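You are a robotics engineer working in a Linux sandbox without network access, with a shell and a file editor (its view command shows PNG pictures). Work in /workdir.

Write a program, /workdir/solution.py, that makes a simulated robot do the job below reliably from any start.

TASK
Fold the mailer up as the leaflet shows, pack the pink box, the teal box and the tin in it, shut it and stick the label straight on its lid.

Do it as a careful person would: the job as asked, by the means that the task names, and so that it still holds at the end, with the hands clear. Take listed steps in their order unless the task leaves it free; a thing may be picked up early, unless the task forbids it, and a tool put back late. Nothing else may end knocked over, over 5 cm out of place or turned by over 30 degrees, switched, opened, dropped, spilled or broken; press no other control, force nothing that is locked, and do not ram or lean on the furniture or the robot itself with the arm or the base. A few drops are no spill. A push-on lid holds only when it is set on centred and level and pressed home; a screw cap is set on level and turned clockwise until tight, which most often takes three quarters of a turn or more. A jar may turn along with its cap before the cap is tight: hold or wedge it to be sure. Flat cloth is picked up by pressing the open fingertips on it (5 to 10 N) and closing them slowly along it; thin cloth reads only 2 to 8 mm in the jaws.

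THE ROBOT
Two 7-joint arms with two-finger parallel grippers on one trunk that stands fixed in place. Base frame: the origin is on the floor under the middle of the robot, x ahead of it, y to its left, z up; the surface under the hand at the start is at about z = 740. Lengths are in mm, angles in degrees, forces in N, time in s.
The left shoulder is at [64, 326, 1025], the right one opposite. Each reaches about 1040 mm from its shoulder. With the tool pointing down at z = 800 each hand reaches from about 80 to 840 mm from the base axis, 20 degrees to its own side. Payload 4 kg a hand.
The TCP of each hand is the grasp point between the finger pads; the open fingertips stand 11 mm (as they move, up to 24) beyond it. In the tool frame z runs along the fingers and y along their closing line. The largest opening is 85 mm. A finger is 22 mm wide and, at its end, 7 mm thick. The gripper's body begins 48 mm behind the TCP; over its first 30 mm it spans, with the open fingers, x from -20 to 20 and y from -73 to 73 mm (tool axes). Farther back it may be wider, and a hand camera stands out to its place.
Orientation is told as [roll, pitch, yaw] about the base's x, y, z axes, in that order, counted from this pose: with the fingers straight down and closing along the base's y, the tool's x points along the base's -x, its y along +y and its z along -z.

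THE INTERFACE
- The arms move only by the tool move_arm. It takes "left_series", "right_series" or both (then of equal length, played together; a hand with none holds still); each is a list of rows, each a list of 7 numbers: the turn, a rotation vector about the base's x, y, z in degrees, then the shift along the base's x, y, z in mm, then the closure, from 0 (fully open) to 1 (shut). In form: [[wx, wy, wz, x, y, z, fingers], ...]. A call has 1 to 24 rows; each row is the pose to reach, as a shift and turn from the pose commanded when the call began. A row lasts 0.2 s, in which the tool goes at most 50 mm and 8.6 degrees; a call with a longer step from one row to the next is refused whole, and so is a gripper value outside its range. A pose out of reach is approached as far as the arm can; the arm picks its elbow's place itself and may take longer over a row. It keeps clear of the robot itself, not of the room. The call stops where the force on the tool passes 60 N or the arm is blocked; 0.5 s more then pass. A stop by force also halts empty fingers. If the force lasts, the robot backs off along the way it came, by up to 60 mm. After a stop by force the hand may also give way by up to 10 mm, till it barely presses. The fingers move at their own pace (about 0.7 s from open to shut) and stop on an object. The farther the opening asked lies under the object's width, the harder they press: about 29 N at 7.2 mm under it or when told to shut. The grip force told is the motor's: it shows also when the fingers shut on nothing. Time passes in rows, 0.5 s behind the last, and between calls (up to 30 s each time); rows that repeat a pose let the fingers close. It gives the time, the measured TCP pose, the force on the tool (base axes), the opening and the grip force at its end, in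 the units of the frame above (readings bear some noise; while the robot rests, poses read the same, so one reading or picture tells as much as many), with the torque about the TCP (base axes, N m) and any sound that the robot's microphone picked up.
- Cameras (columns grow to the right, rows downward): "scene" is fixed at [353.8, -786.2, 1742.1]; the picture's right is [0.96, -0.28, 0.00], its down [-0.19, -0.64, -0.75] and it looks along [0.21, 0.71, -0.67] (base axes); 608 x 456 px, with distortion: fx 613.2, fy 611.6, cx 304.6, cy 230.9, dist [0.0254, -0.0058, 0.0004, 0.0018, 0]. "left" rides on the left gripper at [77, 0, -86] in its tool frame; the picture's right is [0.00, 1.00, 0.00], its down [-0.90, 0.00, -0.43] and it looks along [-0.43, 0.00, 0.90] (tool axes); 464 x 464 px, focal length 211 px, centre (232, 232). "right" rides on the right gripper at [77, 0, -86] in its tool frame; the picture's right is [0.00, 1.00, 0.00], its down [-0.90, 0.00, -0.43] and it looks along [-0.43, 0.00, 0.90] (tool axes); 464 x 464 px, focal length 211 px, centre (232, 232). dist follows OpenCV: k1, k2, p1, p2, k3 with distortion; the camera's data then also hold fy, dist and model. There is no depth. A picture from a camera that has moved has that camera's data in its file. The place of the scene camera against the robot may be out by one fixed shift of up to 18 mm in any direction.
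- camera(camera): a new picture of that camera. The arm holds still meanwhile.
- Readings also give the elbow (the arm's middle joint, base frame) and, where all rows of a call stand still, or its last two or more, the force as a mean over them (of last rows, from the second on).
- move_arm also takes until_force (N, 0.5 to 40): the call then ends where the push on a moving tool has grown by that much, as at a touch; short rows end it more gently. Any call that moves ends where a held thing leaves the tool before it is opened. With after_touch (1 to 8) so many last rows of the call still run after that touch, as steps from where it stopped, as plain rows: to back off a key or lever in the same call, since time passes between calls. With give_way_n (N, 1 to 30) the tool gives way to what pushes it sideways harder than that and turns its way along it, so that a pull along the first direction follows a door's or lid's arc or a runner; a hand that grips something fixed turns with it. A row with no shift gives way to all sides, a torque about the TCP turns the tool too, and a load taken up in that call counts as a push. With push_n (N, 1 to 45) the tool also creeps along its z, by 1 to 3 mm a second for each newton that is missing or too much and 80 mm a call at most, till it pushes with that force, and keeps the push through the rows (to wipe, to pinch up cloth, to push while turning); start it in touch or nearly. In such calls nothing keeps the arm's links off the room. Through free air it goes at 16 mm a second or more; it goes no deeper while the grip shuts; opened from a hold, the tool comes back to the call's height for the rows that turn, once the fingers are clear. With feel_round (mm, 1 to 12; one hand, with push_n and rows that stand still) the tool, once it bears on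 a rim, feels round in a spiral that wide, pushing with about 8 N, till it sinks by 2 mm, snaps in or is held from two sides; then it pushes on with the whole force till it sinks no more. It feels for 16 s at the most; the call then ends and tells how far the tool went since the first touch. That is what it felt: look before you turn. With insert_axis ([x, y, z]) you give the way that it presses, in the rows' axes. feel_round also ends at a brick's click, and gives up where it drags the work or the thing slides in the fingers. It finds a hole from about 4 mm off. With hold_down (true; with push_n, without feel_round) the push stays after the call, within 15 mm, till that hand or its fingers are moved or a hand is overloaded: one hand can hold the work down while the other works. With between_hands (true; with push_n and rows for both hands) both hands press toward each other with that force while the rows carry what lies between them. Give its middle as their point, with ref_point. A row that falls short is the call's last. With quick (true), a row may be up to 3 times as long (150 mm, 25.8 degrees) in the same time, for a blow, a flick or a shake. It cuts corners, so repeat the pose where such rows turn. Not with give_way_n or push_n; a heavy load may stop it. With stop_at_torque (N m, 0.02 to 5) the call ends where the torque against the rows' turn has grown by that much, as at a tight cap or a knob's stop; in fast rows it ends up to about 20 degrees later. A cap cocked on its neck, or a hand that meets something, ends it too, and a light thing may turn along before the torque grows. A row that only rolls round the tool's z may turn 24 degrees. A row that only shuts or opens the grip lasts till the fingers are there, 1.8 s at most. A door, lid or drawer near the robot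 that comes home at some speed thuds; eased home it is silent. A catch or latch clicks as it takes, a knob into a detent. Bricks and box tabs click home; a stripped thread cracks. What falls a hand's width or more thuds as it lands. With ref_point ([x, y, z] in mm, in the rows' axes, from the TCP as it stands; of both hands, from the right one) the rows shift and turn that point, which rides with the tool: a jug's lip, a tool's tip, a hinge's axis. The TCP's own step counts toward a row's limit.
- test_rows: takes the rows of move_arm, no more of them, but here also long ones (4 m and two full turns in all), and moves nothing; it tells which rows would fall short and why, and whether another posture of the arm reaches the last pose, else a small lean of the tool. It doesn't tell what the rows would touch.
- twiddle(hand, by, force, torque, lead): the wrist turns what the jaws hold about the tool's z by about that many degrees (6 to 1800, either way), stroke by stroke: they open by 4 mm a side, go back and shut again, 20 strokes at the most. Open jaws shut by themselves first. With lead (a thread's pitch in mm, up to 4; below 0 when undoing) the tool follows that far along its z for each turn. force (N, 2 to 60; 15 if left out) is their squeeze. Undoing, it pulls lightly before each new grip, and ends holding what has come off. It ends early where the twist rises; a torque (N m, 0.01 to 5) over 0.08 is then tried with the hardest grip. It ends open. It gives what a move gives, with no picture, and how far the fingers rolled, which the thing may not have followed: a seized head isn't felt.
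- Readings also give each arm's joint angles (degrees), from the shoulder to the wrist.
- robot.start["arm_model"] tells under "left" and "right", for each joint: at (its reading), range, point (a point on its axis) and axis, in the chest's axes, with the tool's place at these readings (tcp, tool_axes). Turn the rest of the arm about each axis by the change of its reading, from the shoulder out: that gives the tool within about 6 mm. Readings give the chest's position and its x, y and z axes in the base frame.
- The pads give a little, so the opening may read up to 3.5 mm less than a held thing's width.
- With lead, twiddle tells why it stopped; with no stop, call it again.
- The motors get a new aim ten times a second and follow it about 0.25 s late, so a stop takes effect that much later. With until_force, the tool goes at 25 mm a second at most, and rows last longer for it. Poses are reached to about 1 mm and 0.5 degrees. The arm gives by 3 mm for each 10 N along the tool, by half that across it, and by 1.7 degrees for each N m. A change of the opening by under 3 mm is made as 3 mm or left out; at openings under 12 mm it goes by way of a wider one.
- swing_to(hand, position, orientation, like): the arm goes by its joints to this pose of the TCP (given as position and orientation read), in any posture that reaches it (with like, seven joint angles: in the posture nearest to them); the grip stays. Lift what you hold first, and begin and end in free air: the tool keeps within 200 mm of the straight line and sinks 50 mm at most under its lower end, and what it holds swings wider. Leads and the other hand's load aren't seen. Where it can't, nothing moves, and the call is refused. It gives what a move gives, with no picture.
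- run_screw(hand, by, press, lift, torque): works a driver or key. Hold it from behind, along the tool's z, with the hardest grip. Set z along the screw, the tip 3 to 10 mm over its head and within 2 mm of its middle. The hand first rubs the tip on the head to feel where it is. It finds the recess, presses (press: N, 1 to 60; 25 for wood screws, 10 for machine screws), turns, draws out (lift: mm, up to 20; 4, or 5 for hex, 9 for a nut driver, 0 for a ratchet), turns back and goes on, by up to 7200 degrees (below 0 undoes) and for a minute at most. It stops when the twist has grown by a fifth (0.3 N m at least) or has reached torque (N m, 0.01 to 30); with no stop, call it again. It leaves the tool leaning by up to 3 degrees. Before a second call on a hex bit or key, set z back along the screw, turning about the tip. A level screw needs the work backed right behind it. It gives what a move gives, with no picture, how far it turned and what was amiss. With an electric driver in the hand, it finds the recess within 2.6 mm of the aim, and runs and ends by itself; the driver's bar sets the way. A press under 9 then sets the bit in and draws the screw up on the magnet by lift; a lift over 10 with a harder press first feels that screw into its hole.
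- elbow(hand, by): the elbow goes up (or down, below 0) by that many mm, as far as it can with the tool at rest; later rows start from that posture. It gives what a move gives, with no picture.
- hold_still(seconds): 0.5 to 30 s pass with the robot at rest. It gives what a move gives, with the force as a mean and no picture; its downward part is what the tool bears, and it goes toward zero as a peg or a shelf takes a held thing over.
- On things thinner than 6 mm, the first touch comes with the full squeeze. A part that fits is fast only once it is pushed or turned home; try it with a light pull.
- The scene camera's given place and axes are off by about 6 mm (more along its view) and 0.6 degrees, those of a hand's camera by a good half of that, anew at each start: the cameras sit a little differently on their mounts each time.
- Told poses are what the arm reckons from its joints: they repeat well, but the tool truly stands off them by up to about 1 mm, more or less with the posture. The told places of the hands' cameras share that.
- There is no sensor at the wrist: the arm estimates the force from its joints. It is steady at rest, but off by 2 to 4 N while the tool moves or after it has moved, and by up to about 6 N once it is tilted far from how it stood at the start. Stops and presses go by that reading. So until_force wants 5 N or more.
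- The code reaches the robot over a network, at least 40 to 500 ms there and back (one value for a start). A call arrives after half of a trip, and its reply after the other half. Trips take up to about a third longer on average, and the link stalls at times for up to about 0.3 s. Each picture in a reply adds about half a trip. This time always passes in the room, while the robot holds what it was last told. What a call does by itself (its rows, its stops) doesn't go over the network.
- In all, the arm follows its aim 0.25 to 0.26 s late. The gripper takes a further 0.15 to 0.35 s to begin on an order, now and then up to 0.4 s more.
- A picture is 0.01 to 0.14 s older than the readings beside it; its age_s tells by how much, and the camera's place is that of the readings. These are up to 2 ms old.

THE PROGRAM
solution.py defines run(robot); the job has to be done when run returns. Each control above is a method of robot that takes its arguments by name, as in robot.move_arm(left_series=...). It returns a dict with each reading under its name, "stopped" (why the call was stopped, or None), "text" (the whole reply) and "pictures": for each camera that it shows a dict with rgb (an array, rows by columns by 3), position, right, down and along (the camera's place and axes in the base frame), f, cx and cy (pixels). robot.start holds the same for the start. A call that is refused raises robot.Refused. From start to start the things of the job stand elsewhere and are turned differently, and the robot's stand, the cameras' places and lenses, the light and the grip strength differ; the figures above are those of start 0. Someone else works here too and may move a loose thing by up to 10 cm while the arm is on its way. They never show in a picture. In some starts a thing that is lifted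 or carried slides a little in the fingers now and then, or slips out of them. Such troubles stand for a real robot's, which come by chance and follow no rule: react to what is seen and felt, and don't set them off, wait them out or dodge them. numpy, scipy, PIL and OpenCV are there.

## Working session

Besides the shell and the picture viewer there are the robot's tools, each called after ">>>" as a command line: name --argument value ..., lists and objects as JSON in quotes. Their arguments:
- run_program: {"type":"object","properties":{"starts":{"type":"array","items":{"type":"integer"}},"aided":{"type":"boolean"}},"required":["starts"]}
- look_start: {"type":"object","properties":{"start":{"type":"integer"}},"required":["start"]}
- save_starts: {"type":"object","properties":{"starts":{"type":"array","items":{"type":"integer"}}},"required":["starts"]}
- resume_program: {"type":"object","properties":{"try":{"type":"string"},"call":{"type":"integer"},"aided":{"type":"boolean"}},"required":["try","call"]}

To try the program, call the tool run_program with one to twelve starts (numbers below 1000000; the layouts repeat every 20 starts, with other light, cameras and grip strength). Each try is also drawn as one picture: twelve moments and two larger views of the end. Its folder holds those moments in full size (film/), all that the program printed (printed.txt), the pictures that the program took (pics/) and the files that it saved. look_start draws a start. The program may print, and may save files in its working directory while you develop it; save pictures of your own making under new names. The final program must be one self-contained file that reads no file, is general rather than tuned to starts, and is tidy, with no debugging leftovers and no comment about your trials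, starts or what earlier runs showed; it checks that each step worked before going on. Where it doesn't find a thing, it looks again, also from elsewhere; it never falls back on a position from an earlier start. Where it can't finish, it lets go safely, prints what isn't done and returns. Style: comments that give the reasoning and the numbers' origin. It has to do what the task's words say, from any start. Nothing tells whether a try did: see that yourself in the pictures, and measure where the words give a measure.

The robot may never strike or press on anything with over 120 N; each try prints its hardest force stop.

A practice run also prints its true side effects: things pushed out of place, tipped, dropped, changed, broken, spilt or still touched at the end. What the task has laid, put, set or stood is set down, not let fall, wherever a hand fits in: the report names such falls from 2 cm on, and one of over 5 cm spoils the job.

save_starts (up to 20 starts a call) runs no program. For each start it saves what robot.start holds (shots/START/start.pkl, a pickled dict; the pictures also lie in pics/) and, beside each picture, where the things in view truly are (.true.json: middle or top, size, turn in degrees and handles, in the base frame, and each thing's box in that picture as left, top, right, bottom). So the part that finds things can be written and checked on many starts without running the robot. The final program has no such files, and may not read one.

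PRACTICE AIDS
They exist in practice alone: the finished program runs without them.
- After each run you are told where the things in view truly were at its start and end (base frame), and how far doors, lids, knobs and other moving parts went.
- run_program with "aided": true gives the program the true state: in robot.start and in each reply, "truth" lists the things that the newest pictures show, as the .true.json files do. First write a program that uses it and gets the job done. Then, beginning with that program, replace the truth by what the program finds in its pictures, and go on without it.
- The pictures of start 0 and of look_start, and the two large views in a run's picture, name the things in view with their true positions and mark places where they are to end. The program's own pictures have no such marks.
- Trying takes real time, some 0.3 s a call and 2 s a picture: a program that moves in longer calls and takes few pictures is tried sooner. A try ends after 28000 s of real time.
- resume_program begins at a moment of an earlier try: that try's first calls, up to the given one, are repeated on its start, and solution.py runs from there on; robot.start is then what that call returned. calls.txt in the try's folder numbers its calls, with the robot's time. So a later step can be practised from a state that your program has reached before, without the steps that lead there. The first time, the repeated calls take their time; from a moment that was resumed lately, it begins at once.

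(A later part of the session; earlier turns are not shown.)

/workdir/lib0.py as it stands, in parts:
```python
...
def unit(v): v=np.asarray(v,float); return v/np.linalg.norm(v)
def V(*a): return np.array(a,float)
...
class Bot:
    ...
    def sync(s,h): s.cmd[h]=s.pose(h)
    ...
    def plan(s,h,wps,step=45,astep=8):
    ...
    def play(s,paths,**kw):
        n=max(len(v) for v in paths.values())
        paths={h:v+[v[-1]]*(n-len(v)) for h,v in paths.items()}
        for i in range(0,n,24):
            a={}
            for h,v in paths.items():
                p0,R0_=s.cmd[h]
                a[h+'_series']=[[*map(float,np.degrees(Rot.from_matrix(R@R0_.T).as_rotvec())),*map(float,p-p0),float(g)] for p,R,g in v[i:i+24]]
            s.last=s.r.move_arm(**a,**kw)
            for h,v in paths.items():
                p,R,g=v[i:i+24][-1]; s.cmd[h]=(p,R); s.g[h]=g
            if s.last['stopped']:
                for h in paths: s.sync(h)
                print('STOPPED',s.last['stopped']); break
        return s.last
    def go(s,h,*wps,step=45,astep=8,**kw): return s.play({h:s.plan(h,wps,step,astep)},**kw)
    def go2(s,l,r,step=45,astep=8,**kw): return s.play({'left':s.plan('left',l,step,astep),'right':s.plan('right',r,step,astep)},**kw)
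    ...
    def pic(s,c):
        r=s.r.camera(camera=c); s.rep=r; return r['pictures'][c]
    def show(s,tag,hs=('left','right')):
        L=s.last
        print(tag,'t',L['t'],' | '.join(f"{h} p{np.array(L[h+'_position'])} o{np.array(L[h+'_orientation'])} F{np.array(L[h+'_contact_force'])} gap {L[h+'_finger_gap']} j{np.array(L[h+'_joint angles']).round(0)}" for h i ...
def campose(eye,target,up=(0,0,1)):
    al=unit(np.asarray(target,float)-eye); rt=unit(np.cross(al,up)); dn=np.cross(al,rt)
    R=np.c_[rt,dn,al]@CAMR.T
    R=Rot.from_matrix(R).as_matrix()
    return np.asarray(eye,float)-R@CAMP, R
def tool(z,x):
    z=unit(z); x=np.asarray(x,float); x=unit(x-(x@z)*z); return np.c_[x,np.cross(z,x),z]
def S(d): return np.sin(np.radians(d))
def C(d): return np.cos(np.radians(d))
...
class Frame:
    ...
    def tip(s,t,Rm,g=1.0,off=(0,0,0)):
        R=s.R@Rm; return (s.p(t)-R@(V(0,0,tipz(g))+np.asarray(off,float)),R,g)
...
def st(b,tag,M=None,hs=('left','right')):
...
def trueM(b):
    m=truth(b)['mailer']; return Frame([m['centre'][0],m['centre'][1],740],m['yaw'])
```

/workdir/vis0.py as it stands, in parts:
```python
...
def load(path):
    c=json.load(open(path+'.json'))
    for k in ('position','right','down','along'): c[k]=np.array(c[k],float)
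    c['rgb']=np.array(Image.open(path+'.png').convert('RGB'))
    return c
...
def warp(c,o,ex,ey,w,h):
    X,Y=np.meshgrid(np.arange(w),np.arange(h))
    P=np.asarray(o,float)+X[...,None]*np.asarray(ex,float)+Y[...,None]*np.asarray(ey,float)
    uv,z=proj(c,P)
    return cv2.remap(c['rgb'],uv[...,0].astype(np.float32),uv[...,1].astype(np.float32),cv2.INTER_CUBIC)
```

>>> resume_program --try "012_start18" --call 7 --aided true

```text
start 18: the program ran to its end; ended at 78 s after 27 calls; force stops 0; side effects: rp mailer is still touched; picture: runs/013_start18/film.png
truly, at the start (base frame, mm): mailer middle [630.0, -2.0, 741.0], turned -86.0 degrees; pink box middle [584.0, 373.0, 752.0], turned -131.0 degrees; mailer inside top [634.0, -2.0, 743.0], turned -86.0 degrees; teal box middle [775.0, 326.0, 752.0], turned -16.0 degrees; tin middle [676.0, 306.0, 750.0], turned -158.0 degrees; label middle [673.0, -331.0, 816.0], turned -74.0 degrees; mailer right front ear middle [565.0, -118.0, 741.0], turned to -0.0 degrees (shut 90.0, open 0.0); mailer left inner wall middle [618.0, 170.0, 741.0], turned to 0.0 degrees (shut 90.0, open 0.0); mailer left front ear middle [550.0, 103.0, 741.0], turned to -0.0 degrees (shut 90.0, open 0.0); mailer left wall top middle [620.0, 143.0, 741.0], turned to 0.0 degrees (shut 90.0, open 0.0); mailer front wall middle [556.0, -7.0, 741.0], turned to 0.0 degrees (shut 90.0, open 0.0); mailer left outer wall middle [622.0, 115.0, 741.0], turned to -0.0 degrees (shut 90.0, open 0.0); mailer right outer wall middle [638.0, -120.0, 741.0], turned to -0.0 degrees (shut 90.0, open 0.0); mailer right wall top middle [640.0, -148.0, 741.0], turned to 0.0 degrees (shut 90.0, open 0.0); mailer right inner wall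 middle [642.0, -175.0, 741.0], turned to 0.0 degrees (shut 90.0, open 0.0); mailer left back ear middle [695.0, 114.0, 741.0], turned to 0.0 degrees (shut 90.0, open 0.0)
truly, at the end (base frame, mm): mailer middle [560.0, -14.0, 741.0], turned -74.0 degrees; pink box middle [584.0, 373.0, 752.0], turned -131.0 degrees; mailer inside top [564.0, -13.0, 743.0], turned -74.0 degrees; teal box middle [775.0, 326.0, 752.0], turned -16.0 degrees; tin middle [676.0, 306.0, 750.0], turned -158.0 degrees; label middle [673.0, -331.0, 816.0], turned -74.0 degrees; mailer left outer wall middle [528.0, 100.0, 742.0], turned to 0.7 degrees (shut 90.0, open 0.0); mailer front wall middle [494.0, -32.0, 757.0], turned to 39.7 degrees (shut 90.0, open 0.0); mailer back wall middle [631.0, 6.0, 741.0], turned to 0.0 degrees (shut 90.0, open 0.0); mailer left back ear middle [600.0, 113.0, 742.0], turned to 0.7 degrees (shut 90.0, open 0.0); mailer left wall top middle [521.0, 127.0, 742.0], turned to -0.0 degrees (shut 90.0, open 0.0); mailer left front ear middle [465.0, 75.0, 756.0], turned to 0.5 degrees (shut 90.0, open 0.0); mailer right front ear middle [525.0, -139.0, 756.0], turned to 0.4 degrees (shut 90.0, open 0.0); mailer left inner wall middle [513.0, 153.0, 742.0], turned to -0.0 degrees (shut 90.0, open 0.0); mailer left lid wing middle [675.0, 122.0, 742.0], turned to 0.4 degrees (shut 90.0, open 0.0); mailer lid middle [701.0, 26.0, 742.0], turned to -0.0 degrees (shut 90.0, open 0.0)
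truly, parts that move: mailer right front ear turns from 90 (shut) to 0 (open) degrees: -0 at the start, -0 to 0.4 on the way, 0.4 at the end; mailer left inner wall turns from 90 (shut) to 0 (open) degrees: 0 at the start, 0 to 0 on the way, -0 at the end; mailer left front ear turns from 90 (shut) to 0 (open) degrees: -0 at the start, -0 to 0.5 on the way, 0.5 at the end; mailer left wall top turns from 90 (shut) to 0 (open) degrees: 0 at the start, 0 to 0 on the way, -0 at the end; mailer front wall turns from 90 (shut) to 0 (open) degrees: 0 at the start, 0 to 75.7 on the way, 39.7 at the end; mailer left outer wall turns from 90 (shut) to 0 (open) degrees: -0 at the start, -0 to 0.7 on the way, 0.7 at the end; mailer right outer wall turns from 90 (shut) to 0 (open) degrees: -0 at the start, -0 to 0.4 on the way, 0.2 at the end; mailer right wall top turns from 90 (shut) to 0 (open) degrees: 0 at the start, 0 to 0 on the way, -0 at the end
drag t21 M[541, -13, 742],-85,0 lFE=0 lBE=0 |l [  0.2 -34.9  19.6] F[ 0.  0. -1.] |r [ 195.5 -144.6  200.6] F[-1.  0.  1.]
hold t27 M[541, -13, 741],-85,0 lFE=0 lBE=0 |l [-39.9  10.4   4. ] F[-5. -5. 27.] |r [  50.3 -130.6  -22.3] F[0. 5. 2.]
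under t29 M[542, -13, 741],-85,0 FW=2 lFE=0 lBE=0 |r [ 50.5 -85.9 -22.1] F[1. 1. 1.]
up-10 t30 M[544, -14, 741],-84,0 FW=14 lFE=0 lBE=0 |r [ 52.2 -81.7 -12.7] F[ 1.  1. -4.]
up0 t32 M[544, -14, 741],-84,0 FW=25 lFE=0 lBE=0 |r [ 50.8 -81.2  -1.9] F[ 1.  3. -5.]
up10 t33 M[544, -14, 741],-84,0 FW=39 lFE=0 lBE=0 |r [ 50.2 -75.5   8.9] F[-0.  4. -6.]
up20 t34 M[547, -15, 742],-83,0 FW=50 lFE=0 lBE=1 lOW=1 |r [ 51.7 -71.4  17.7] F[3. 0. 0.]
vert t36 M[548, -15, 741],-82,0 FW=54 lFE=0 lBE=1 lOW=1 |r [ 51.4 -75.8  21.4] F[ 2. -4. -0.]
push-70 t37 M[548, -15, 741],-82,0 FW=58 lFE=0 lBE=1 lOW=1 |r [ 50.2 -72.1  21.8] F[ 1. -5.  1.]
  rel t39 M[548, -15, 741],-82,0 FW=27 lFE=0 lBE=1 lOW=1 lWG=0
push-62 t41 M[548, -15, 741],-82,0 FW=64 lFE=0 lBE=1 lOW=1 |r [ 50.2 -65.1  19.8] F[ 1. -4.  1.]
  rel t42 M[548, -15, 741],-82,0 FW=30 lFE=0 lBE=1 lOW=1 lWG=0
push-56 t45 M[549, -15, 741],-82,0 FW=70 lFE=0 lBE=1 lOW=1 |r [ 49.9 -59.9  19.1] F[-1. -5.  2.]
  rel t47 M[549, -15, 741],-82,0 FW=33 lFE=0 lBE=1 lOW=1
push-50 t50 M[552, -15, 741],-80,0 FW=70 lFE=0 lBE=1 lOW=1 |r [ 50.9 -54.   17.4] F[ 1. -6. -1.]
  rel t51 M[552, -15, 741],-80,0 FW=35 lFE=0 lBE=1 lOW=1
push-45 t54 M[555, -15, 741],-78,0 FW=71 lFE=0 lBE=1 lOW=1 |r [ 51.1 -49.9  17.1] F[ 1. -7. -0.]
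  rel t56 M[555, -15, 741],-78,0 FW=37 lFE=0 lBE=1 lOW=1
push-40 t60 M[558, -14, 741],-76,0 FW=72 lFE=0 lBE=1 lOW=1 |r [ 51.9 -44.4  17. ] F[ 1. -7. -2.]
  rel t62 M[558, -14, 741],-76,0 FW=38 lFE=0 lBE=1 lOW=1
push-35 t65 M[560, -14, 741],-74,0 FW=76 lFE=0 lBE=1 lOW=1 |r [ 51.2 -39.3  17.7] F[ 1. -7.  1.]
  rel t67 M[560, -14, 741],-74,0 FW=40 lFE=0 lBE=1 lOW=1
wait t78 M[560, -14, 741],-74,0 FW=40 lFE=0 lBE=1 lOW=1
```

```bash
cd /workdir; python3 - <<'E'
from vis0 import *
d='runs/002_start0/pics/'
a=np.radians(-115.7); ex=np.array([np.cos(a),np.sin(a),0]); ey=np.array([-np.sin(a),np.cos(a),0]); o=np.array([606,66,743.])
k=4
def W(n):
    c=load(d+n); return warp(c,o+ex*(-30)+ey*245,ex/k,-ey/k,235*k,352*k)
A=W('008_right'); B=W('010_right')
im=A.copy(); n=(245-40)*k; im[:n]=B[:n]
im=np.clip(im*1.25,0,255).astype(np.uint8)
for x in range(-20,205,20):
    for y in range(-100,245,20):
        cv2.circle(im,((x+30)*k,(245-y)*k),1,(0,0,255),-1)
    cv2.putText(im,str(x),((x+30)*k-10,12),0,0.4,(255,255,255))
for y in range(-100,245,20): cv2.putText(im,str(y),(0,(245-y)*k+4),0,0.4,(255,255,255))
Image.fromarray(im).save('v/a.png')
E
```

```text
(no output)
```

View /workdir/v/a.png

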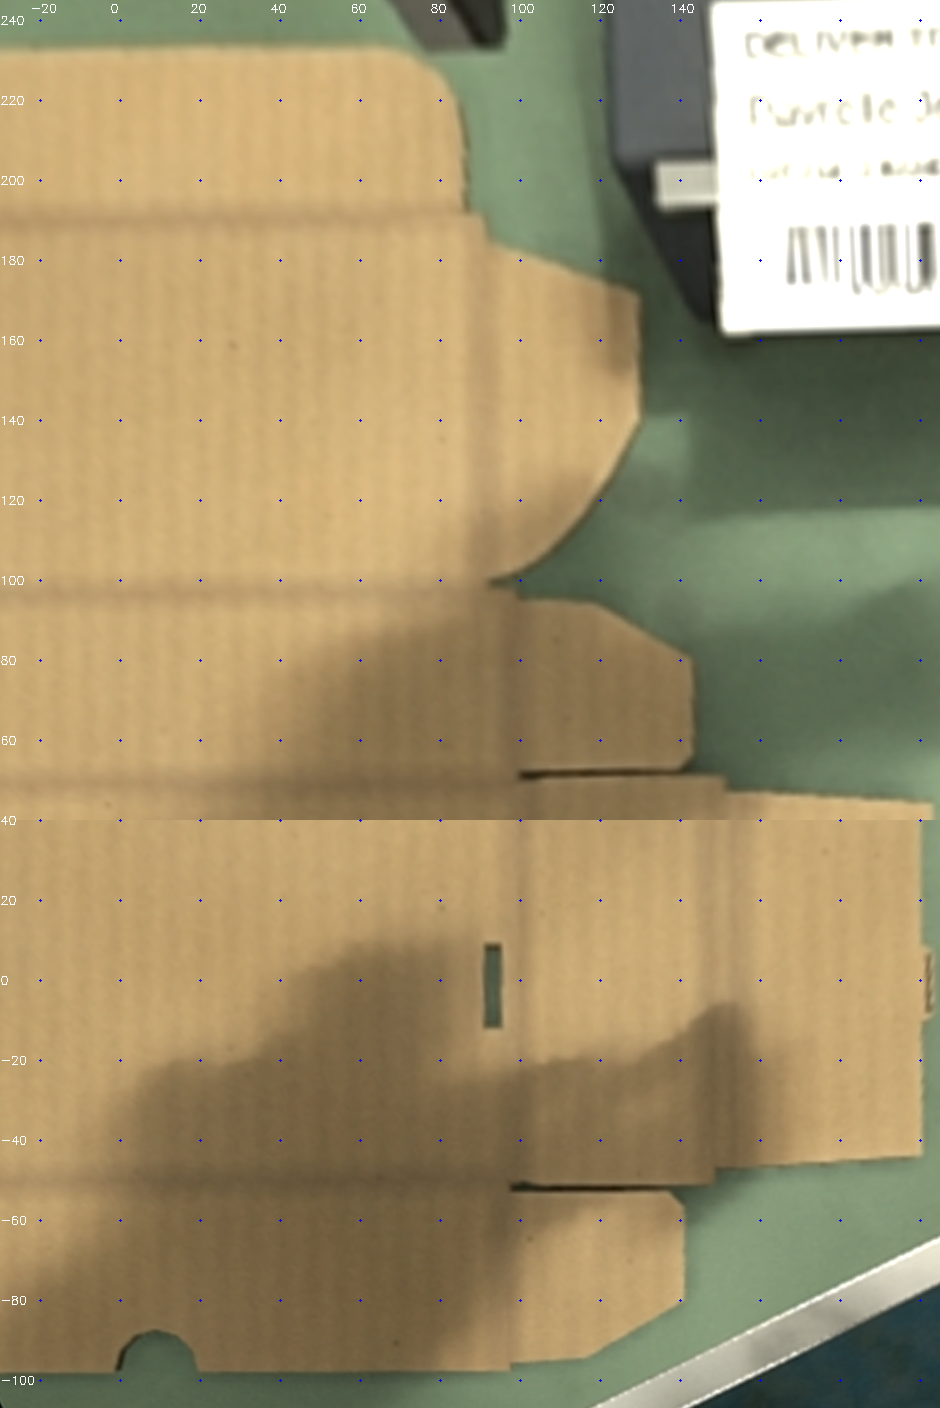

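```bash
cd /workdir; cat >> lib0.py <<'E'
HAND={1:'right',-1:'left'}
def pinchR(d,a,phi,camside=1):
    # tool z runs against d, leaning by phi toward a; camera on the upper side (away from a) if camside=1
    d=unit(d); a=unit(a)
    return tool(-(d*C(phi)+a*S(phi)), camside*(d*S(phi)-a*C(phi)))
def FWpinch(M,s,th,x=40,r=18,phi=40,g=1.0,dz=0,dn=0):
    d=V(0,-C(th),S(th)); n=V(0,S(th),C(th))
    return M.tip(V(s*x,-49.5,1.5+dz)+d*r+n*dn,pinchR(d,V(s,0,0),phi),g)
def holdR(s,lean=45): return tool([-s*S(lean),0,-C(lean)],[-s,0,0])
def hold(M,s,x,y,press,g=0.12,lean=45): return M.tip((s*x,y,3+11*S(lean)-press),holdR(s,lean),g)
def wait(n): return [(None,)]*n
def arc(f,a0,a1,step=6): return [f(a) for a in np.linspace(a0,a1,max(1,int(np.ceil(abs(a1-a0)/step)))+1)[1:]]
E
cat > exp/e9.py <<'E'
def run(robot):
    b=Bot(robot); M=trueM(b)
    RL=tool([0,0,-1],[0,-1,0])
    b.go('left',M.tip((0,0,20),RL,0.0))
    b.go('left',M.tip((0,0,-6),RL,0.0),M.tip((0,-35,-6),RL,0.0),M.tip((0,-35,20),RL,0.0),step=5); st(b,'drag',M)
    M=trueM(b)
    b.go('left',hold(M,-1,40,0,-80),hold(M,-1,40,0,-10)); b.show('h',['left'])
    b.go('left',hold(M,-1,40,0,18),step=5); st(b,'hold',M,['left'])
    def flift(name,P,n,L,pen,angs,g=0.0,tilt=7):
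        n=unit(n); RR=tool(-n*S(tilt)+V(0,0,-C(tilt)),np.cross([0,0,-1],n))
        sg=np.sign(RR[:,1]@n); off=(0,sg*85*(1-g)/2,0); z0=7*S(tilt)
        T=lambda u,z: M.tip(V(*P)+n*u+V(0,0,z),RR,g,off)
        b.go('right',T(10,100),T(6,8)); b.show('f',['right'])
        b.go('right',T(6,z0-1),T(-pen,z0-1),step=3); st(b,name+' push',M,['right'])
        for a in angs:
            b.go('right',T((L-pen)*C(a)-L,z0-1+(L-pen)*S(a)),step=2); st(b,' arc%d'%a,M,['right'])
        b.pic('scene')
        b.go('right',T(10,30),T(10,100)); st(b,' off',M,[])
    flift('IW',(194.5,-24,0),(1,0,0),50,5,(5,10,15,22,30,45,60))
    flift('wing',(119.5,175,0),(0.56,0.83,0),110,5,(2,4,6,9,12,16,20),g=0.3)
E
cat lib0.py kin0.py exp/e9.py > solution.py
```

```text
(no output)
```

>>> resume_program --try "012_start18" --call 7 --aided true

```text
start 18: the program ran to its end; ended at 57 s after 26 calls; force stops 0; side effects: rp mailer is still touched; picture: runs/014_start18/film.png
truly, at the start (base frame, mm): mailer middle [630.0, -2.0, 741.0], turned -86.0 degrees; pink box middle [584.0, 373.0, 752.0], turned -131.0 degrees; mailer inside top [634.0, -2.0, 743.0], turned -86.0 degrees; teal box middle [775.0, 326.0, 752.0], turned -16.0 degrees; tin middle [676.0, 306.0, 750.0], turned -158.0 degrees; label middle [673.0, -331.0, 816.0], turned -74.0 degrees; mailer right front ear middle [565.0, -118.0, 741.0], turned to -0.0 degrees (shut 90.0, open 0.0); mailer left inner wall middle [618.0, 170.0, 741.0], turned to 0.0 degrees (shut 90.0, open 0.0); mailer left front ear middle [550.0, 103.0, 741.0], turned to -0.0 degrees (shut 90.0, open 0.0); mailer left wall top middle [620.0, 143.0, 741.0], turned to 0.0 degrees (shut 90.0, open 0.0); mailer front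 wall middle [556.0, -7.0, 741.0], turned to 0.0 degrees (shut 90.0, open 0.0); mailer left outer wall middle [622.0, 115.0, 741.0], turned to -0.0 degrees (shut 90.0, open 0.0); mailer right outer wall middle [638.0, -120.0, 741.0], turned to -0.0 degrees (shut 90.0, open 0.0); mailer right wall top middle [640.0, -148.0, 741.0], turned to 0.0 degrees (shut 90.0, open 0.0); mailer right inner wall middle [642.0, -175.0, 741.0], turned to 0.0 degrees (shut 90.0, open 0.0); mailer left back ear middle [695.0, 114.0, 741.0], turned to 0.0 degrees (shut 90.0, open 0.0)
truly, at the end (base frame, mm): mailer middle [541.0, -12.0, 741.0], turned -85.0 degrees; pink box middle [584.0, 373.0, 752.0], turned -131.0 degrees; mailer inside top [545.0, -12.0, 743.0], turned -85.0 degrees; teal box middle [775.0, 326.0, 752.0], turned -16.0 degrees; tin middle [676.0, 306.0, 750.0], turned -158.0 degrees; label middle [673.0, -331.0, 816.0], turned -74.0 degrees; mailer left outer wall middle [531.0, 105.0, 742.0], turned to 0.2 degrees (shut 90.0, open 0.0); mailer back wall middle [615.0, -6.0, 742.0], turned to 0.0 degrees (shut 90.0, open 0.0); mailer front wall middle [468.0, -19.0, 742.0], turned to 0.4 degrees (shut 90.0, open 0.0); mailer left back ear middle [604.0, 104.0, 742.0], turned to 0.5 degrees (shut 90.0, open 0.0); mailer left front ear middle [459.0, 92.0, 742.0], turned to 0.5 degrees (shut 90.0, open 0.0); mailer left wall top middle [529.0, 133.0, 742.0], turned to -0.0 degrees (shut 90.0, open 0.0); mailer left inner wall middle [526.0, 160.0, 742.0], turned to -0.0 degrees (shut 90.0, open 0.0); mailer right back ear middle [623.0, -117.0, 742.0], turned to 0.4 degrees (shut 90.0, open 0.0); mailer lid middle [687.0, 0.0, 742.0], turned to -0.0 degrees (shut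 90.0, open 0.0); mailer left lid wing middle [679.0, 99.0, 742.0], turned to 0.2 degrees (shut 90.0, open 0.0)
truly, parts that move: mailer right front ear turns from 90 (shut) to 0 (open) degrees: -0 at the start, -0 to 0.4 on the way, 0.4 at the end; mailer left inner wall turns from 90 (shut) to 0 (open) degrees: 0 at the start, 0 to 0 on the way, -0 at the end; mailer left front ear turns from 90 (shut) to 0 (open) degrees: -0 at the start, -0 to 0.5 on the way, 0.5 at the end; mailer left wall top turns from 90 (shut) to 0 (open) degrees: 0 at the start, 0 to 0 on the way, -0 at the end; mailer front wall turns from 90 (shut) to 0 (open) degrees: 0 at the start, 0 to 0.4 on the way, 0.4 at the end; mailer left outer wall turns from 90 (shut) to 0 (open) degrees: -0 at the start, -0 to 0.3 on the way, 0.2 at the end; mailer right outer wall turns from 90 (shut) to 0 (open) degrees: -0 at the start, -0.1 to 0.6 on the way, 0.6 at the end; mailer right wall top turns from 90 (shut) to 0 (open) degrees: 0 at the start, 0 to 14 on the way, 0.6 at the end
drag t21 M[540, -12, 742],-85,0 lFE=0 lBE=0 |l [  0.1 -35.3  20. ] F[ 1.  1. -1.] |r [ 195.5 -144.6  200.6] F[-0.  0.  1.]
h t 24.2 left p[535.6  38.4 770.9] o[ 0.1 45.2 95. ] F[ 3.3 -1.9  1.2] gap 75.2 j[-14.  61. -36. 102. -44.  20. 122.]
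hold t27 M[541, -12, 741],-85,0 lFE=0 lBE=0 |l [-39.4   1.3  10.2] F[-2.  2. 29.]
f t 28.9 right p[ 529.6 -173.1  764. ] o[ 7.  -0.1  5.4] F[1.1 0.4 0.8] gap 85.2 j[ -3.  49. -28.  97.  22.  38. 152.]
IW push t31 M[541, -12, 741],-85,0 lFE=0 lBE=0 |r [153.6 -24.3   5.5] F[9. 1. 2.]
 arc5 t32 M[541, -12, 741],-85,0 lFE=0 lBE=0 rWT=1 rIW=1 |r [153.3 -24.5   8.3] F[ 9.  2. -0.]
 arc10 t33 M[541, -12, 741],-85,0 lFE=0 lBE=0 rWT=4 rIW=4 |r [153.  -24.4  12.7] F[8. 1. 0.]
 arc15 t34 M[541, -12, 741],-85,0 lFE=0 lBE=0 rWT=6 rIW=6 |r [152.  -24.4  15.7] F[10.  0.  0.]
 arc22 t35 M[541, -12, 741],-85,0 lFE=0 lBE=0 rWT=10 rIW=10 |r [150.4 -24.5  21.8] F[9. 1. 1.]
 arc30 t37 M[541, -12, 741],-85,0 lFE=0 lBE=0 rWT=13 rIW=14 |r [147.5 -24.2  28. ] F[9. 0. 2.]
 arc45 t39 M[541, -12, 741],-85,0 lFE=0 lBE=0 rWT=14 rIW=29 |r [140.5 -24.2  38.1] F[ 9. -0.  4.]
 arc60 t41 M[541, -12, 741],-85,0 lFE=0 lBE=0 rWT=8 rIW=54 |r [128.8 -24.   47.1] F[ 7. -1.  7.]
 off t42 M[541, -12, 741],-85,0 lFE=0 lBE=0 rOW=1 rWT=1 rIW=24
f t 44.5 right p[ 653.5 -129.5  859.4] o[ 7.1 -0.1 44. ] F[-0.8  0.3  0.6] gap 59.2 j[ -5.  81. -98.  52.  81. 101. 176.]
wing push t47 M[541, -12, 741],-85,0 lFE=0 lBE=0 rOW=1 |r [119.3  93.3  93.5] F[ 0.  1. -0.]
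 arc2 t48 M[541, -12, 741],-85,0 lFE=0 lBE=0 rOW=1 |r [119.3  93.   96.6] F[ 0.  1. -1.]
 arc4 t49 M[541, -12, 741],-85,0 lFE=0 lBE=0 rOW=1 |r [118.9  92.7 100.5] F[-0.  0. -1.]
 arc6 t50 M[541, -12, 741],-85,0 lFE=0 lBE=0 rOW=1 |r [119.   92.  104.6] F[-0.  0. -0.]
 arc9 t51 M[541, -12, 741],-85,0 lFE=0 lBE=0 |r [118.1  91.1 110. ] F[-0.  1. -0.]
 arc12 t52 M[541, -12, 741],-85,0 lFE=0 lBE=0 |r [117.8  90.6 115.1] F[-0.  2.  0.]
 arc16 t54 M[541, -12, 741],-85,0 lFE=0 lBE=0 |r [116.4  89.1 122.7] F[ 0. -1. -0.]
 arc20 t55 M[541, -12, 741],-85,0 lFE=0 lBE=0 |r [115.5  87.1 130.3] F[ 0.  1. -1.]
 off t57 M[541, -12, 741],-85,0 lFE=0 lBE=0
```

```bash
cd /workdir; cat >> lib0.py <<'E'
SHOULDER={'left':V(62,330),'right':V(62,-330)}
def split(h,p,R):
    z=R[:,2]; ax=np.cross([0,0,-1],z); n=np.linalg.norm(ax)
    tl=ax/n*np.arctan2(n,-z[2]) if n>1e-9 else np.zeros(3)
    x=Rot.from_rotvec(-tl).as_matrix()@R[:,0]
    w=(p-310*z)[:2]-SHOULDER[h]; az=np.degrees(np.arctan2(w[1],w[0]))
    psi=np.degrees(np.arctan2(x[1],x[0]))
    return tl,az+(psi-az+180)%360-180
def join(tl,psi): return Rot.from_rotvec(tl).as_matrix()@tool([0,0,-1],[C(psi),S(psi),0])
def turnpath(h,a,w):
    t0,y0=split(h,a[0],a[1]); t1,y1=split(h,w[0],w[1])
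    n=max(1,int(np.ceil((abs(y1-y0)+np.degrees(np.linalg.norm(t1-t0)))/24)))
    return [(a[0]+(w[0]-a[0])*k/n,join(t0+(t1-t0)*k/n,y0+(y1-y0)*k/n),w[2]) for k in range(1,n+1)]
def travel(b,h,w,z=860,back=0):
    # rise, cross over, come down along the tool
    p,R=b.cmd[h]; pre=w[0]-w[1][:,2]*back
    a=(V(p[0],p[1],max(p[2],z)),R,b.g[h]); c=(V(pre[0],pre[1],max(pre[2],z)),w[1],w[2])
    return [a]+turnpath(h,a,c)+[(pre,w[1],w[2]),w]
E
cat > exp/e10.py <<'E'
def run(robot):
    b=Bot(robot); M=trueM(b)
    b.cmd['left']=hold(M,-1,40,0,18)[:2]
    def flift(name,P,n,L,pen,angs,g=0.0,tilt=7,cam=1):
        n=unit(n); RR=tool(-n*S(tilt)+V(0,0,-C(tilt)),cam*np.cross([0,0,-1],n))
        sg=np.sign(RR[:,1]@n); off=(0,sg*85*(1-g)/2,0); z0=7*S(tilt)
        T=lambda u,z: M.tip(V(*P)+n*u+V(0,0,z),RR,g,off)
        b.go('right',*travel(b,'right',T(6,8))); b.show('f',['right'])
        b.go('right',T(6,z0-1),T(-pen,z0-1),step=3); st(b,name+' push',M,['right'])
        for a in angs:
            b.go('right',T((L-pen)*C(a)-L,z0-1+(L-pen)*S(a)),step=2); st(b,' arc%d'%a,M,['right'])
        b.pic('scene'); st(b,' pic',M,[])
        b.go('right',T(10,30),T(10,100)); st(b,' off',M,[])
    flift('wing',(119.5,175,0),(0.56,0.83,0),110,5,(2,4,6,9,12,16,20,26),g=0.3,cam=-1)
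    # front wall
    M=trueM(b); g=0.4; h=85*(1-g)/2
    n=V(0,S(45),C(45)); d=V(0,-C(45),S(45)); R=pinchR(d,V(1,0,0),0)
    R=tool(-d,[-1,0,0])
    A=M.tip(V(45,-80,-24)+n*h,R,g)
    b.go('right',*travel(b,'right',A,back=45)); b.show('fw',['right']); st(b,'under',M,['right'])
    b.go('right',M.tip(V(45,-49.5,1.5)+d*16+n*(h-1.5),R,g),step=5); st(b,'lift',M,['right'])
    b.go('right',*[M.tip(V(45,-49.5,1.5)+d*16+n*(85*(1-gg)/2-1.5),R,gg) for gg in (0.55,0.7,0.85)],*[M.tip(V(45,-49.5,1.5)+d*16,R,1)]*4); st(b,'pinch',M,['right'])
    b.pic('scene')
    b.go('left',hold(M,-1,40,0,-15),hold(M,-1,140,0,-100))
    def FW(th,phi,g=1): return FWpinch(M,1,th,45,16,phi,g)
    b.go('right',*arc(lambda a:FW(a,0),45,90)); st(b,'90',M,['right'])
    for top,w in ((110,0),(110,20),(125,0),(125,20),(135,0)):
        b.go('right',*arc(lambda a:FW(a,0),90,top),*wait(w)); st(b,'over %d %d'%(top,w),M,['right'])
        b.go('right',*arc(lambda a:FW(a,0),top,top-33),FW(top-33,0,0.75),*wait(4)); st(b,' rel',M,[])
        b.go('right',FW(top-33,0,1),*wait(3),*arc(lambda a:FW(a,0),top-33,90))
    b.show('e',['right'])
    b.pic('scene')
E
cat lib0.py kin0.py exp/e10.py > solution.py; cat runs/014_start18/calls.txt | head -14
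```

```text
1 6.5 s swing_to
2 8.5 s move_arm
3 10.2 s move_arm
4 11.7 s move_arm
5 12.5 s move_arm
6 14.0 s move_arm
7 15.2 s move_arm
8 16.1 s move_arm
9 20.6 s move_arm
10 24.2 s move_arm
11 26.8 s move_arm
12 28.9 s move_arm
13 30.9 s move_arm
14 32.0 s move_arm
```

>>> resume_program --try "014_start18" --call 12 --aided true

```text
start 18: the program ran to its end; ended at 109 s after 35 calls; force stops 0; side effects: rp mailer front is still touched; picture: runs/015_start18/film.png
truly, at the start (base frame, mm): mailer middle [630.0, -2.0, 741.0], turned -86.0 degrees; pink box middle [584.0, 373.0, 752.0], turned -131.0 degrees; mailer inside top [634.0, -2.0, 743.0], turned -86.0 degrees; teal box middle [775.0, 326.0, 752.0], turned -16.0 degrees; tin middle [676.0, 306.0, 750.0], turned -158.0 degrees; label middle [673.0, -331.0, 816.0], turned -74.0 degrees; mailer right front ear middle [565.0, -118.0, 741.0], turned to -0.0 degrees (shut 90.0, open 0.0); mailer left inner wall middle [618.0, 170.0, 741.0], turned to 0.0 degrees (shut 90.0, open 0.0); mailer left front ear middle [550.0, 103.0, 741.0], turned to -0.0 degrees (shut 90.0, open 0.0); mailer left wall top middle [620.0, 143.0, 741.0], turned to 0.0 degrees (shut 90.0, open 0.0); mailer front wall middle [556.0, -7.0, 741.0], turned to 0.0 degrees (shut 90.0, open 0.0); mailer left outer wall middle [622.0, 115.0, 741.0], turned to -0.0 degrees (shut 90.0, open 0.0); mailer right outer wall middle [638.0, -120.0, 741.0], turned to -0.0 degrees (shut 90.0, open 0.0); mailer right wall top middle [640.0, -148.0, 741.0], turned to 0.0 degrees (shut 90.0, open 0.0); mailer right inner wall middle [642.0, -175.0, 741.0], turned to 0.0 degrees (shut 90.0, open 0.0); mailer left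 back ear middle [695.0, 114.0, 741.0], turned to 0.0 degrees (shut 90.0, open 0.0)
truly, at the end (base frame, mm): mailer middle [548.0, -11.0, 742.0], turned -90.0 degrees; pink box middle [584.0, 373.0, 752.0], turned -131.0 degrees; mailer inside top [552.0, -11.0, 744.0], turned -90.0 degrees; teal box middle [775.0, 326.0, 752.0], turned -16.0 degrees; tin middle [676.0, 306.0, 750.0], turned -158.0 degrees; label middle [673.0, -331.0, 816.0], turned -74.0 degrees; mailer front wall middle [497.0, -12.0, 766.0], turned to 86.3 degrees (shut 90.0, open 0.0); mailer left front ear middle [496.0, 99.0, 766.0], turned to 0.4 degrees (shut 90.0, open 0.0); mailer right front ear middle [497.0, -123.0, 765.0], turned to 0.2 degrees (shut 90.0, open 0.0); mailer left outer wall middle [547.0, 107.0, 743.0], turned to -0.0 degrees (shut 90.0, open 0.0); mailer left wall top middle [547.0, 135.0, 743.0], turned to 0.0 degrees (shut 90.0, open 0.0); mailer right outer wall middle [548.0, -129.0, 742.0], turned to 0.3 degrees (shut 90.0, open 0.0); mailer left inner wall middle [547.0, 162.0, 743.0], turned to -0.0 degrees (shut 90.0, open 0.0); mailer left back ear middle [620.0, 100.0, 743.0], turned to 0.5 degrees (shut 90.0, open 0.0); mailer right wall top middle [549.0, -157.0, 742.0], turned to -0.0 degrees (shut 90.0, open 0.0); mailer back wall middle [622.0, -11.0, 742.0], turned to 0.1 degrees (shut 90.0, open 0.0)
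truly, parts that move: mailer right front ear turns from 90 (shut) to 0 (open) degrees: -0 at the start, -0 to 0.4 on the way, 0.2 at the end; mailer left inner wall turns from 90 (shut) to 0 (open) degrees: 0 at the start, 0 to 0 on the way, -0 at the end; mailer left front ear turns from 90 (shut) to 0 (open) degrees: -0 at the start, -0 to 0.5 on the way, 0.4 at the end; mailer left wall top turns from 90 (shut) to 0 (open) degrees: 0 at the start, 0 to 0 on the way, 0 at the end; mailer front wall turns from 90 (shut) to 0 (open) degrees: 0 at the start, 0 to 131.2 on the way, 86.3 at the end; mailer left outer wall turns from 90 (shut) to 0 (open) degrees: -0 at the start, -0.1 to 0.3 on the way, -0 at the end; mailer right outer wall turns from 90 (shut) to 0 (open) degrees: -0 at the start, -0 to 1.1 on the way, 0.3 at the end; mailer right wall top turns from 90 (shut) to 0 (open) degrees: 0 at the start, 0 to 0 on the way, -0 at the end
-0.2  0.4  0.7] gap 59.2 j[17. 74. -0. 28. -5. 83. 45.]
wing push t36 M[541, -13, 741],-85,0 lFE=0 lBE=0 |r [102.2 149.7   4.1] F[3. 4. 0.]
 arc2 t37 M[541, -13, 741],-85,0 BW=1 LID=1 lFE=0 lBE=0 rWG=1 |r [102.3 149.2   7.6] F[ 2.  5. -0.]
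 arc4 t38 M[540, -13, 741],-85,0 BW=2 LID=1 lFE=0 lBE=0 rWG=2 |r [102.4 149.1  11.5] F[ 2.  5. -2.]
 arc6 t40 M[540, -13, 741],-85,0 BW=2 LID=2 lFE=0 lBE=0 rWG=4 |r [102.7 148.6  14.6] F[ 3.  4. -1.]
 arc9 t41 M[540, -13, 741],-85,0 BW=4 LID=3 lFE=0 lBE=0 rWG=6 |r [102.5 147.9  20.4] F[ 3.  4. -0.]
 arc12 t42 M[540, -13, 741],-85,0 BW=5 LID=4 lFE=0 lBE=0 rWG=7 |r [102.1 147.2  25.4] F[ 2.  4. -1.]
 arc16 t44 M[540, -13, 741],-85,0 BW=6 LID=6 lFE=0 lBE=0 rWG=10 |r [101.8 145.1  32.6] F[ 4.  5. -0.]
 arc20 t45 M[540, -13, 741],-85,0 BW=8 LID=7 lFE=0 lBE=0 rWG=14 |r [101.2 143.2  39.6] F[ 3.  5. -1.]
 arc26 t47 M[540, -13, 741],-85,0 BW=8 LID=9 lFE=0 lBE=0 rWG=26 |r [ 98.1 139.9  50. ] F[ 4.  6. -1.]
 pic t47 M[540, -13, 741],-85,0 BW=8 LID=9 lFE=0 lBE=0 rWG=26
 off t49 M[540, -13, 741],-85,0 lFE=0 lBE=0 rWG=7
fw t 53.1 right p[467.9 -65.1 748.3] o[ 45.    0.  -85.2] F[ 3.3 -0.7  1.4] gap 51.1 j[ 75.  57.  31. 132. -21. -33.  52.]
under t53 M[540, -13, 741],-85,0 lFE=0 lBE=0 |r [ 45.7 -61.6  -6.4] F[1. 3. 1.]
lift t56 M[542, -13, 741],-84,0 FW=36 lFE=0 lBE=0 |r [ 47.  -48.2  27.7] F[ 2. -3. -2.]
pinch t58 M[542, -13, 741],-84,0 FW=44 lFE=0 lBE=0 |r [ 46.  -60.3  14.4] F[2. 4. 5.]
STOPPED stopped in row 3 (left hand): the held thing left the tool; the commanded pose is now the measured one
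90 t62 M[542, -12, 742],-85,0 FW=89 lFE=0 lBE=0 |r [ 45.4 -47.4  20.6] F[-1. -1.  3.]
over 110 0 t64 M[537, -10, 743],-83,1 FW=109 lFE=0 lBE=0 rOW=1 |r [ 44.6 -44.7  20.3] F[-1. -5.  5.]
 rel t67 M[548, -12, 742],-85,0 FW=58 lFE=0 lBE=0 rOW=1
over 110 20 t75 M[538, -11, 741],-84,0 FW=109 lFE=0 lBE=0 rOW=1 |r [ 43.6 -43.4  21.4] F[-1. -4.  7.]
 rel t78 M[545, -12, 742],-85,0 FW=62 lFE=0 lBE=0 rOW=1
over 125 0 t82 M[540, -12, 741],-85,0 FW=124 lFE=0 lBE=0 rOW=0 |r [ 44.5 -37.9  17.8] F[-1. -2.  5.]
 rel t86 M[559, -17, 742],-93,0 FW=69 lFE=0 lBE=0 rOW=0
over 125 20 t94 M[540, -10, 741],-85,0 FW=124 lFE=0 lBE=0 |r [ 43.6 -38.7  17. ] F[-1. -2.  4.]
 rel t98 M[557, -14, 742],-91,0 FW=75 lFE=0 lBE=0
over 135 0 t103 M[541, -9, 742],-85,0 FW=131 lBE=0 |r [ 44.7 -37.   15. ] F[-1. -1.  2.]
 rel t106 M[557, -11, 742],-89,0 FW=78 lBE=0
e t 108.5 right p[495.7 -62.  784.2] o[  3.7  -0.3 -85.9] F[ 5.3 -0.4  0.1] gap 4.4 j[31. 44. -3. 96.  7. 38. 56.]
```

```bash
cd /workdir; cat > exp/e11.py <<'E'
def run(robot):
    b=Bot(robot); M=Frame([541,-12,740],-85.5); b.g['right']=1
    def FW(th,phi,g=1): return FWpinch(M,1,th,45,16,phi,g)
    b.go('right',FW(90,0))
    last=90
    for top,w,rel in ((135,10,85),(145,0,85),(135,20,90),(135,30,95)):
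        b.go('right',*arc(lambda a:FW(a,0),last,top))
        if w: b.last=robot.hold_still(seconds=w)
        st(b,'over %d %d'%(top,w),M,['right'])
        b.go('right',*arc(lambda a:FW(a,0),top,rel),FW(rel,0,0.75),*wait(4)); st(b,' rel',M,[])
        b.last=robot.hold_still(seconds=5); st(b,' rel',M,[])
        b.go('right',FW(rel,0,1),*wait(3)); last=rel
    b.pic('scene')
E
cat lib0.py kin0.py exp/e11.py > solution.py
```

```text
(no output)
```

>>> resume_program --try "015_start18" --call 34 --aided true

```text
start 18: the program ran to its end; ended at 195 s after 21 calls; force stops 0; side effects: rp mailer front is still touched; picture: runs/016_start18/film.png
truly, at the start (base frame, mm): mailer middle [630.0, -2.0, 741.0], turned -86.0 degrees; pink box middle [584.0, 373.0, 752.0], turned -131.0 degrees; mailer inside top [634.0, -2.0, 743.0], turned -86.0 degrees; teal box middle [775.0, 326.0, 752.0], turned -16.0 degrees; tin middle [676.0, 306.0, 750.0], turned -158.0 degrees; label middle [673.0, -331.0, 816.0], turned -74.0 degrees; mailer right front ear middle [565.0, -118.0, 741.0], turned to -0.0 degrees (shut 90.0, open 0.0); mailer left inner wall middle [618.0, 170.0, 741.0], turned to 0.0 degrees (shut 90.0, open 0.0); mailer left front ear middle [550.0, 103.0, 741.0], turned to -0.0 degrees (shut 90.0, open 0.0); mailer left wall top middle [620.0, 143.0, 741.0], turned to 0.0 degrees (shut 90.0, open 0.0); mailer front wall middle [556.0, -7.0, 741.0], turned to 0.0 degrees (shut 90.0, open 0.0); mailer left outer wall middle [622.0, 115.0, 741.0], turned to -0.0 degrees (shut 90.0, open 0.0); mailer right outer wall middle [638.0, -120.0, 741.0], turned to -0.0 degrees (shut 90.0, open 0.0); mailer right wall top middle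 [640.0, -148.0, 741.0], turned to 0.0 degrees (shut 90.0, open 0.0); mailer right inner wall middle [642.0, -175.0, 741.0], turned to 0.0 degrees (shut 90.0, open 0.0); mailer left back ear middle [695.0, 114.0, 741.0], turned to 0.0 degrees (shut 90.0, open 0.0)
truly, at the end (base frame, mm): mailer middle [550.0, -13.0, 742.0], turned -90.0 degrees; pink box middle [584.0, 373.0, 752.0], turned -131.0 degrees; mailer inside top [554.0, -13.0, 743.0], turned -90.0 degrees; teal box middle [775.0, 326.0, 752.0], turned -16.0 degrees; tin middle [676.0, 306.0, 750.0], turned -158.0 degrees; label middle [673.0, -331.0, 816.0], turned -74.0 degrees; mailer front wall middle [497.0, -13.0, 766.0], turned to 82.1 degrees (shut 90.0, open 0.0); mailer left front ear middle [498.0, 98.0, 764.0], turned to -0.0 degrees (shut 90.0, open 0.0); mailer right front ear middle [497.0, -124.0, 765.0], turned to -0.0 degrees (shut 90.0, open 0.0); mailer left outer wall middle [551.0, 105.0, 742.0], turned to 0.5 degrees (shut 90.0, open 0.0); mailer left wall top middle [551.0, 133.0, 742.0], turned to -0.0 degrees (shut 90.0, open 0.0); mailer right outer wall middle [549.0, -131.0, 743.0], turned to 0.3 degrees (shut 90.0, open 0.0); mailer left inner wall middle [551.0, 160.0, 742.0], turned to -0.0 degrees (shut 90.0, open 0.0); mailer left back ear middle [623.0, 97.0, 742.0], turned to 0.6 degrees (shut 90.0, open 0.0); mailer right wall top middle [549.0, -159.0, 743.0], turned to -0.0 degrees (shut 90.0, open 0.0); mailer back wall middle [624.0, -14.0, 742.0], turned to -0.0 degrees (shut 90.0, open 0.0)
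truly, parts that move: mailer right front ear turns from 90 (shut) to 0 (open) degrees: -0 at the start, -0 to 0.4 on the way, -0 at the end; mailer left inner wall turns from 90 (shut) to 0 (open) degrees: 0 at the start, 0 to 0 on the way, -0 at the end; mailer left front ear turns from 90 (shut) to 0 (open) degrees: -0 at the start, -0.1 to 0.5 on the way, -0 at the end; mailer left wall top turns from 90 (shut) to 0 (open) degrees: 0 at the start, 0 to 0 on the way, -0 at the end; mailer front wall turns from 90 (shut) to 0 (open) degrees: 0 at the start, 0 to 132.5 on the way, 82.1 at the end; mailer left outer wall turns from 90 (shut) to 0 (open) degrees: -0 at the start, -0 to 0.7 on the way, 0.5 at the end; mailer right outer wall turns from 90 (shut) to 0 (open) degrees: -0 at the start, -0 to 1.1 on the way, 0.3 at the end; mailer right wall top turns from 90 (shut) to 0 (open) degrees: 0 at the start, 0 to 0 on the way, -0 at the end
over 135 10 t90 M[538, -13, 741],-86,0 FW=132 lBE=0 |r [ 44.7 -38.5  17. ] F[-4. -0. 13.]
 rel t94 M[551, -16, 742],-92,0 FW=80 lBE=0
 rel t99 M[551, -16, 742],-92,0 FW=80 lBE=0
over 145 0 t104 M[543, -11, 741],-86,0 FW=132 lBE=1 |r [ 46.6 -38.8  11.9] F[-2.  0.  6.]
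 rel t108 M[553, -21, 742],-96,0 FW=72 lBE=1
 rel t114 M[553, -21, 742],-96,0 FW=72 lBE=1
over 135 20 t139 M[540, -12, 741],-86,0 FW=122 lBE=1 lOW=1 |r [ 46.7 -39.6  18.8] F[-1. -1. 12.]
 rel t143 M[553, -17, 742],-93,0 FW=77 lBE=1 lOW=1
 rel t148 M[553, -17, 742],-93,0 FW=77 lBE=1 lOW=1
over 135 30 t183 M[540, -10, 741],-86,0 FW=122 lBE=1 lOW=1 |r [ 46.3 -39.7  18.5] F[ 1. -2. 11.]
 rel t186 M[552, -14, 742],-91,0 FW=81 lBE=1 lOW=1
 rel t192 M[552, -14, 742],-91,0 FW=81 lBE=1 lOW=1
```

```bash
cd /workdir; python3 - <<'E'
s=open('lib0.py').read()
s=s.replace("""            if s.last['stopped']:
                for h in paths: s.sync(h)
                print('STOPPED',s.last['stopped']); break
""","""            s.notes()
            if s.last['stopped']:
                for h in paths: s.sync(h)
                if 'left the tool' in s.last['stopped'] and not kw.get('until_force'):
                    row=int(s.last['stopped'].split('row ')[1].split()[0])
                    return s.play({h:s.plan(h,v[i+row-1:]) for h,v in paths.items()},**kw)
                break
""")
s=s.replace("    def go(s,h","""    def notes(s):
        for l in s.last['text'].split('\\n'):
            if not l.startswith(('t:','left_','right_','chest','left joints','right joints')): print('  NOTE',l[:260])
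    def go(s,h""")
open('lib0.py','w').write(s)
E
cat > exp/e11.py <<'E'
def run(robot):
    b=Bot(robot); M=Frame([541,-12,740],-85.5); b.g['right']=1
    def FW(th,phi,g=1,**k): return FWpinch(M,1,th,45,16,phi,g,**k)
    b.go('right',FW(90,0)); b.show('a',['right'])
    b.go('left',*travel(b,'left',campose(M.p(-190,-60,110),M.p(45,-49,40),up=(0,0,-1))+(0,))); b.show('a',['left'])
    b.pic('left')
    b.go('right',*arc(lambda a:FW(a,0),90,128)); st(b,'over',M,['right']); b.show('a',['right']); b.pic('left')
    b.last=robot.hold_still(seconds=10)
    b.go('right',*arc(lambda a:FW(a,0),128,100)); st(b,'back',M,['right'])
    for g in (0.95,0.9,0.85,0.8,0.7):
        b.go('right',FW(100,0,g),*wait(3)); st(b,' rel',M,['right']); print(b.last['right_finger_gap'])
    b.pic('left')
    b.go('right',FW(90,0,1),*wait(3))
    b.go('right',*arc(lambda a:FW(a,0),90,145)); st(b,'over',M,['right']); b.show('a',['right'])
E
cat lib0.py kin0.py exp/e11.py > solution.py
```

```text
(no output)
```

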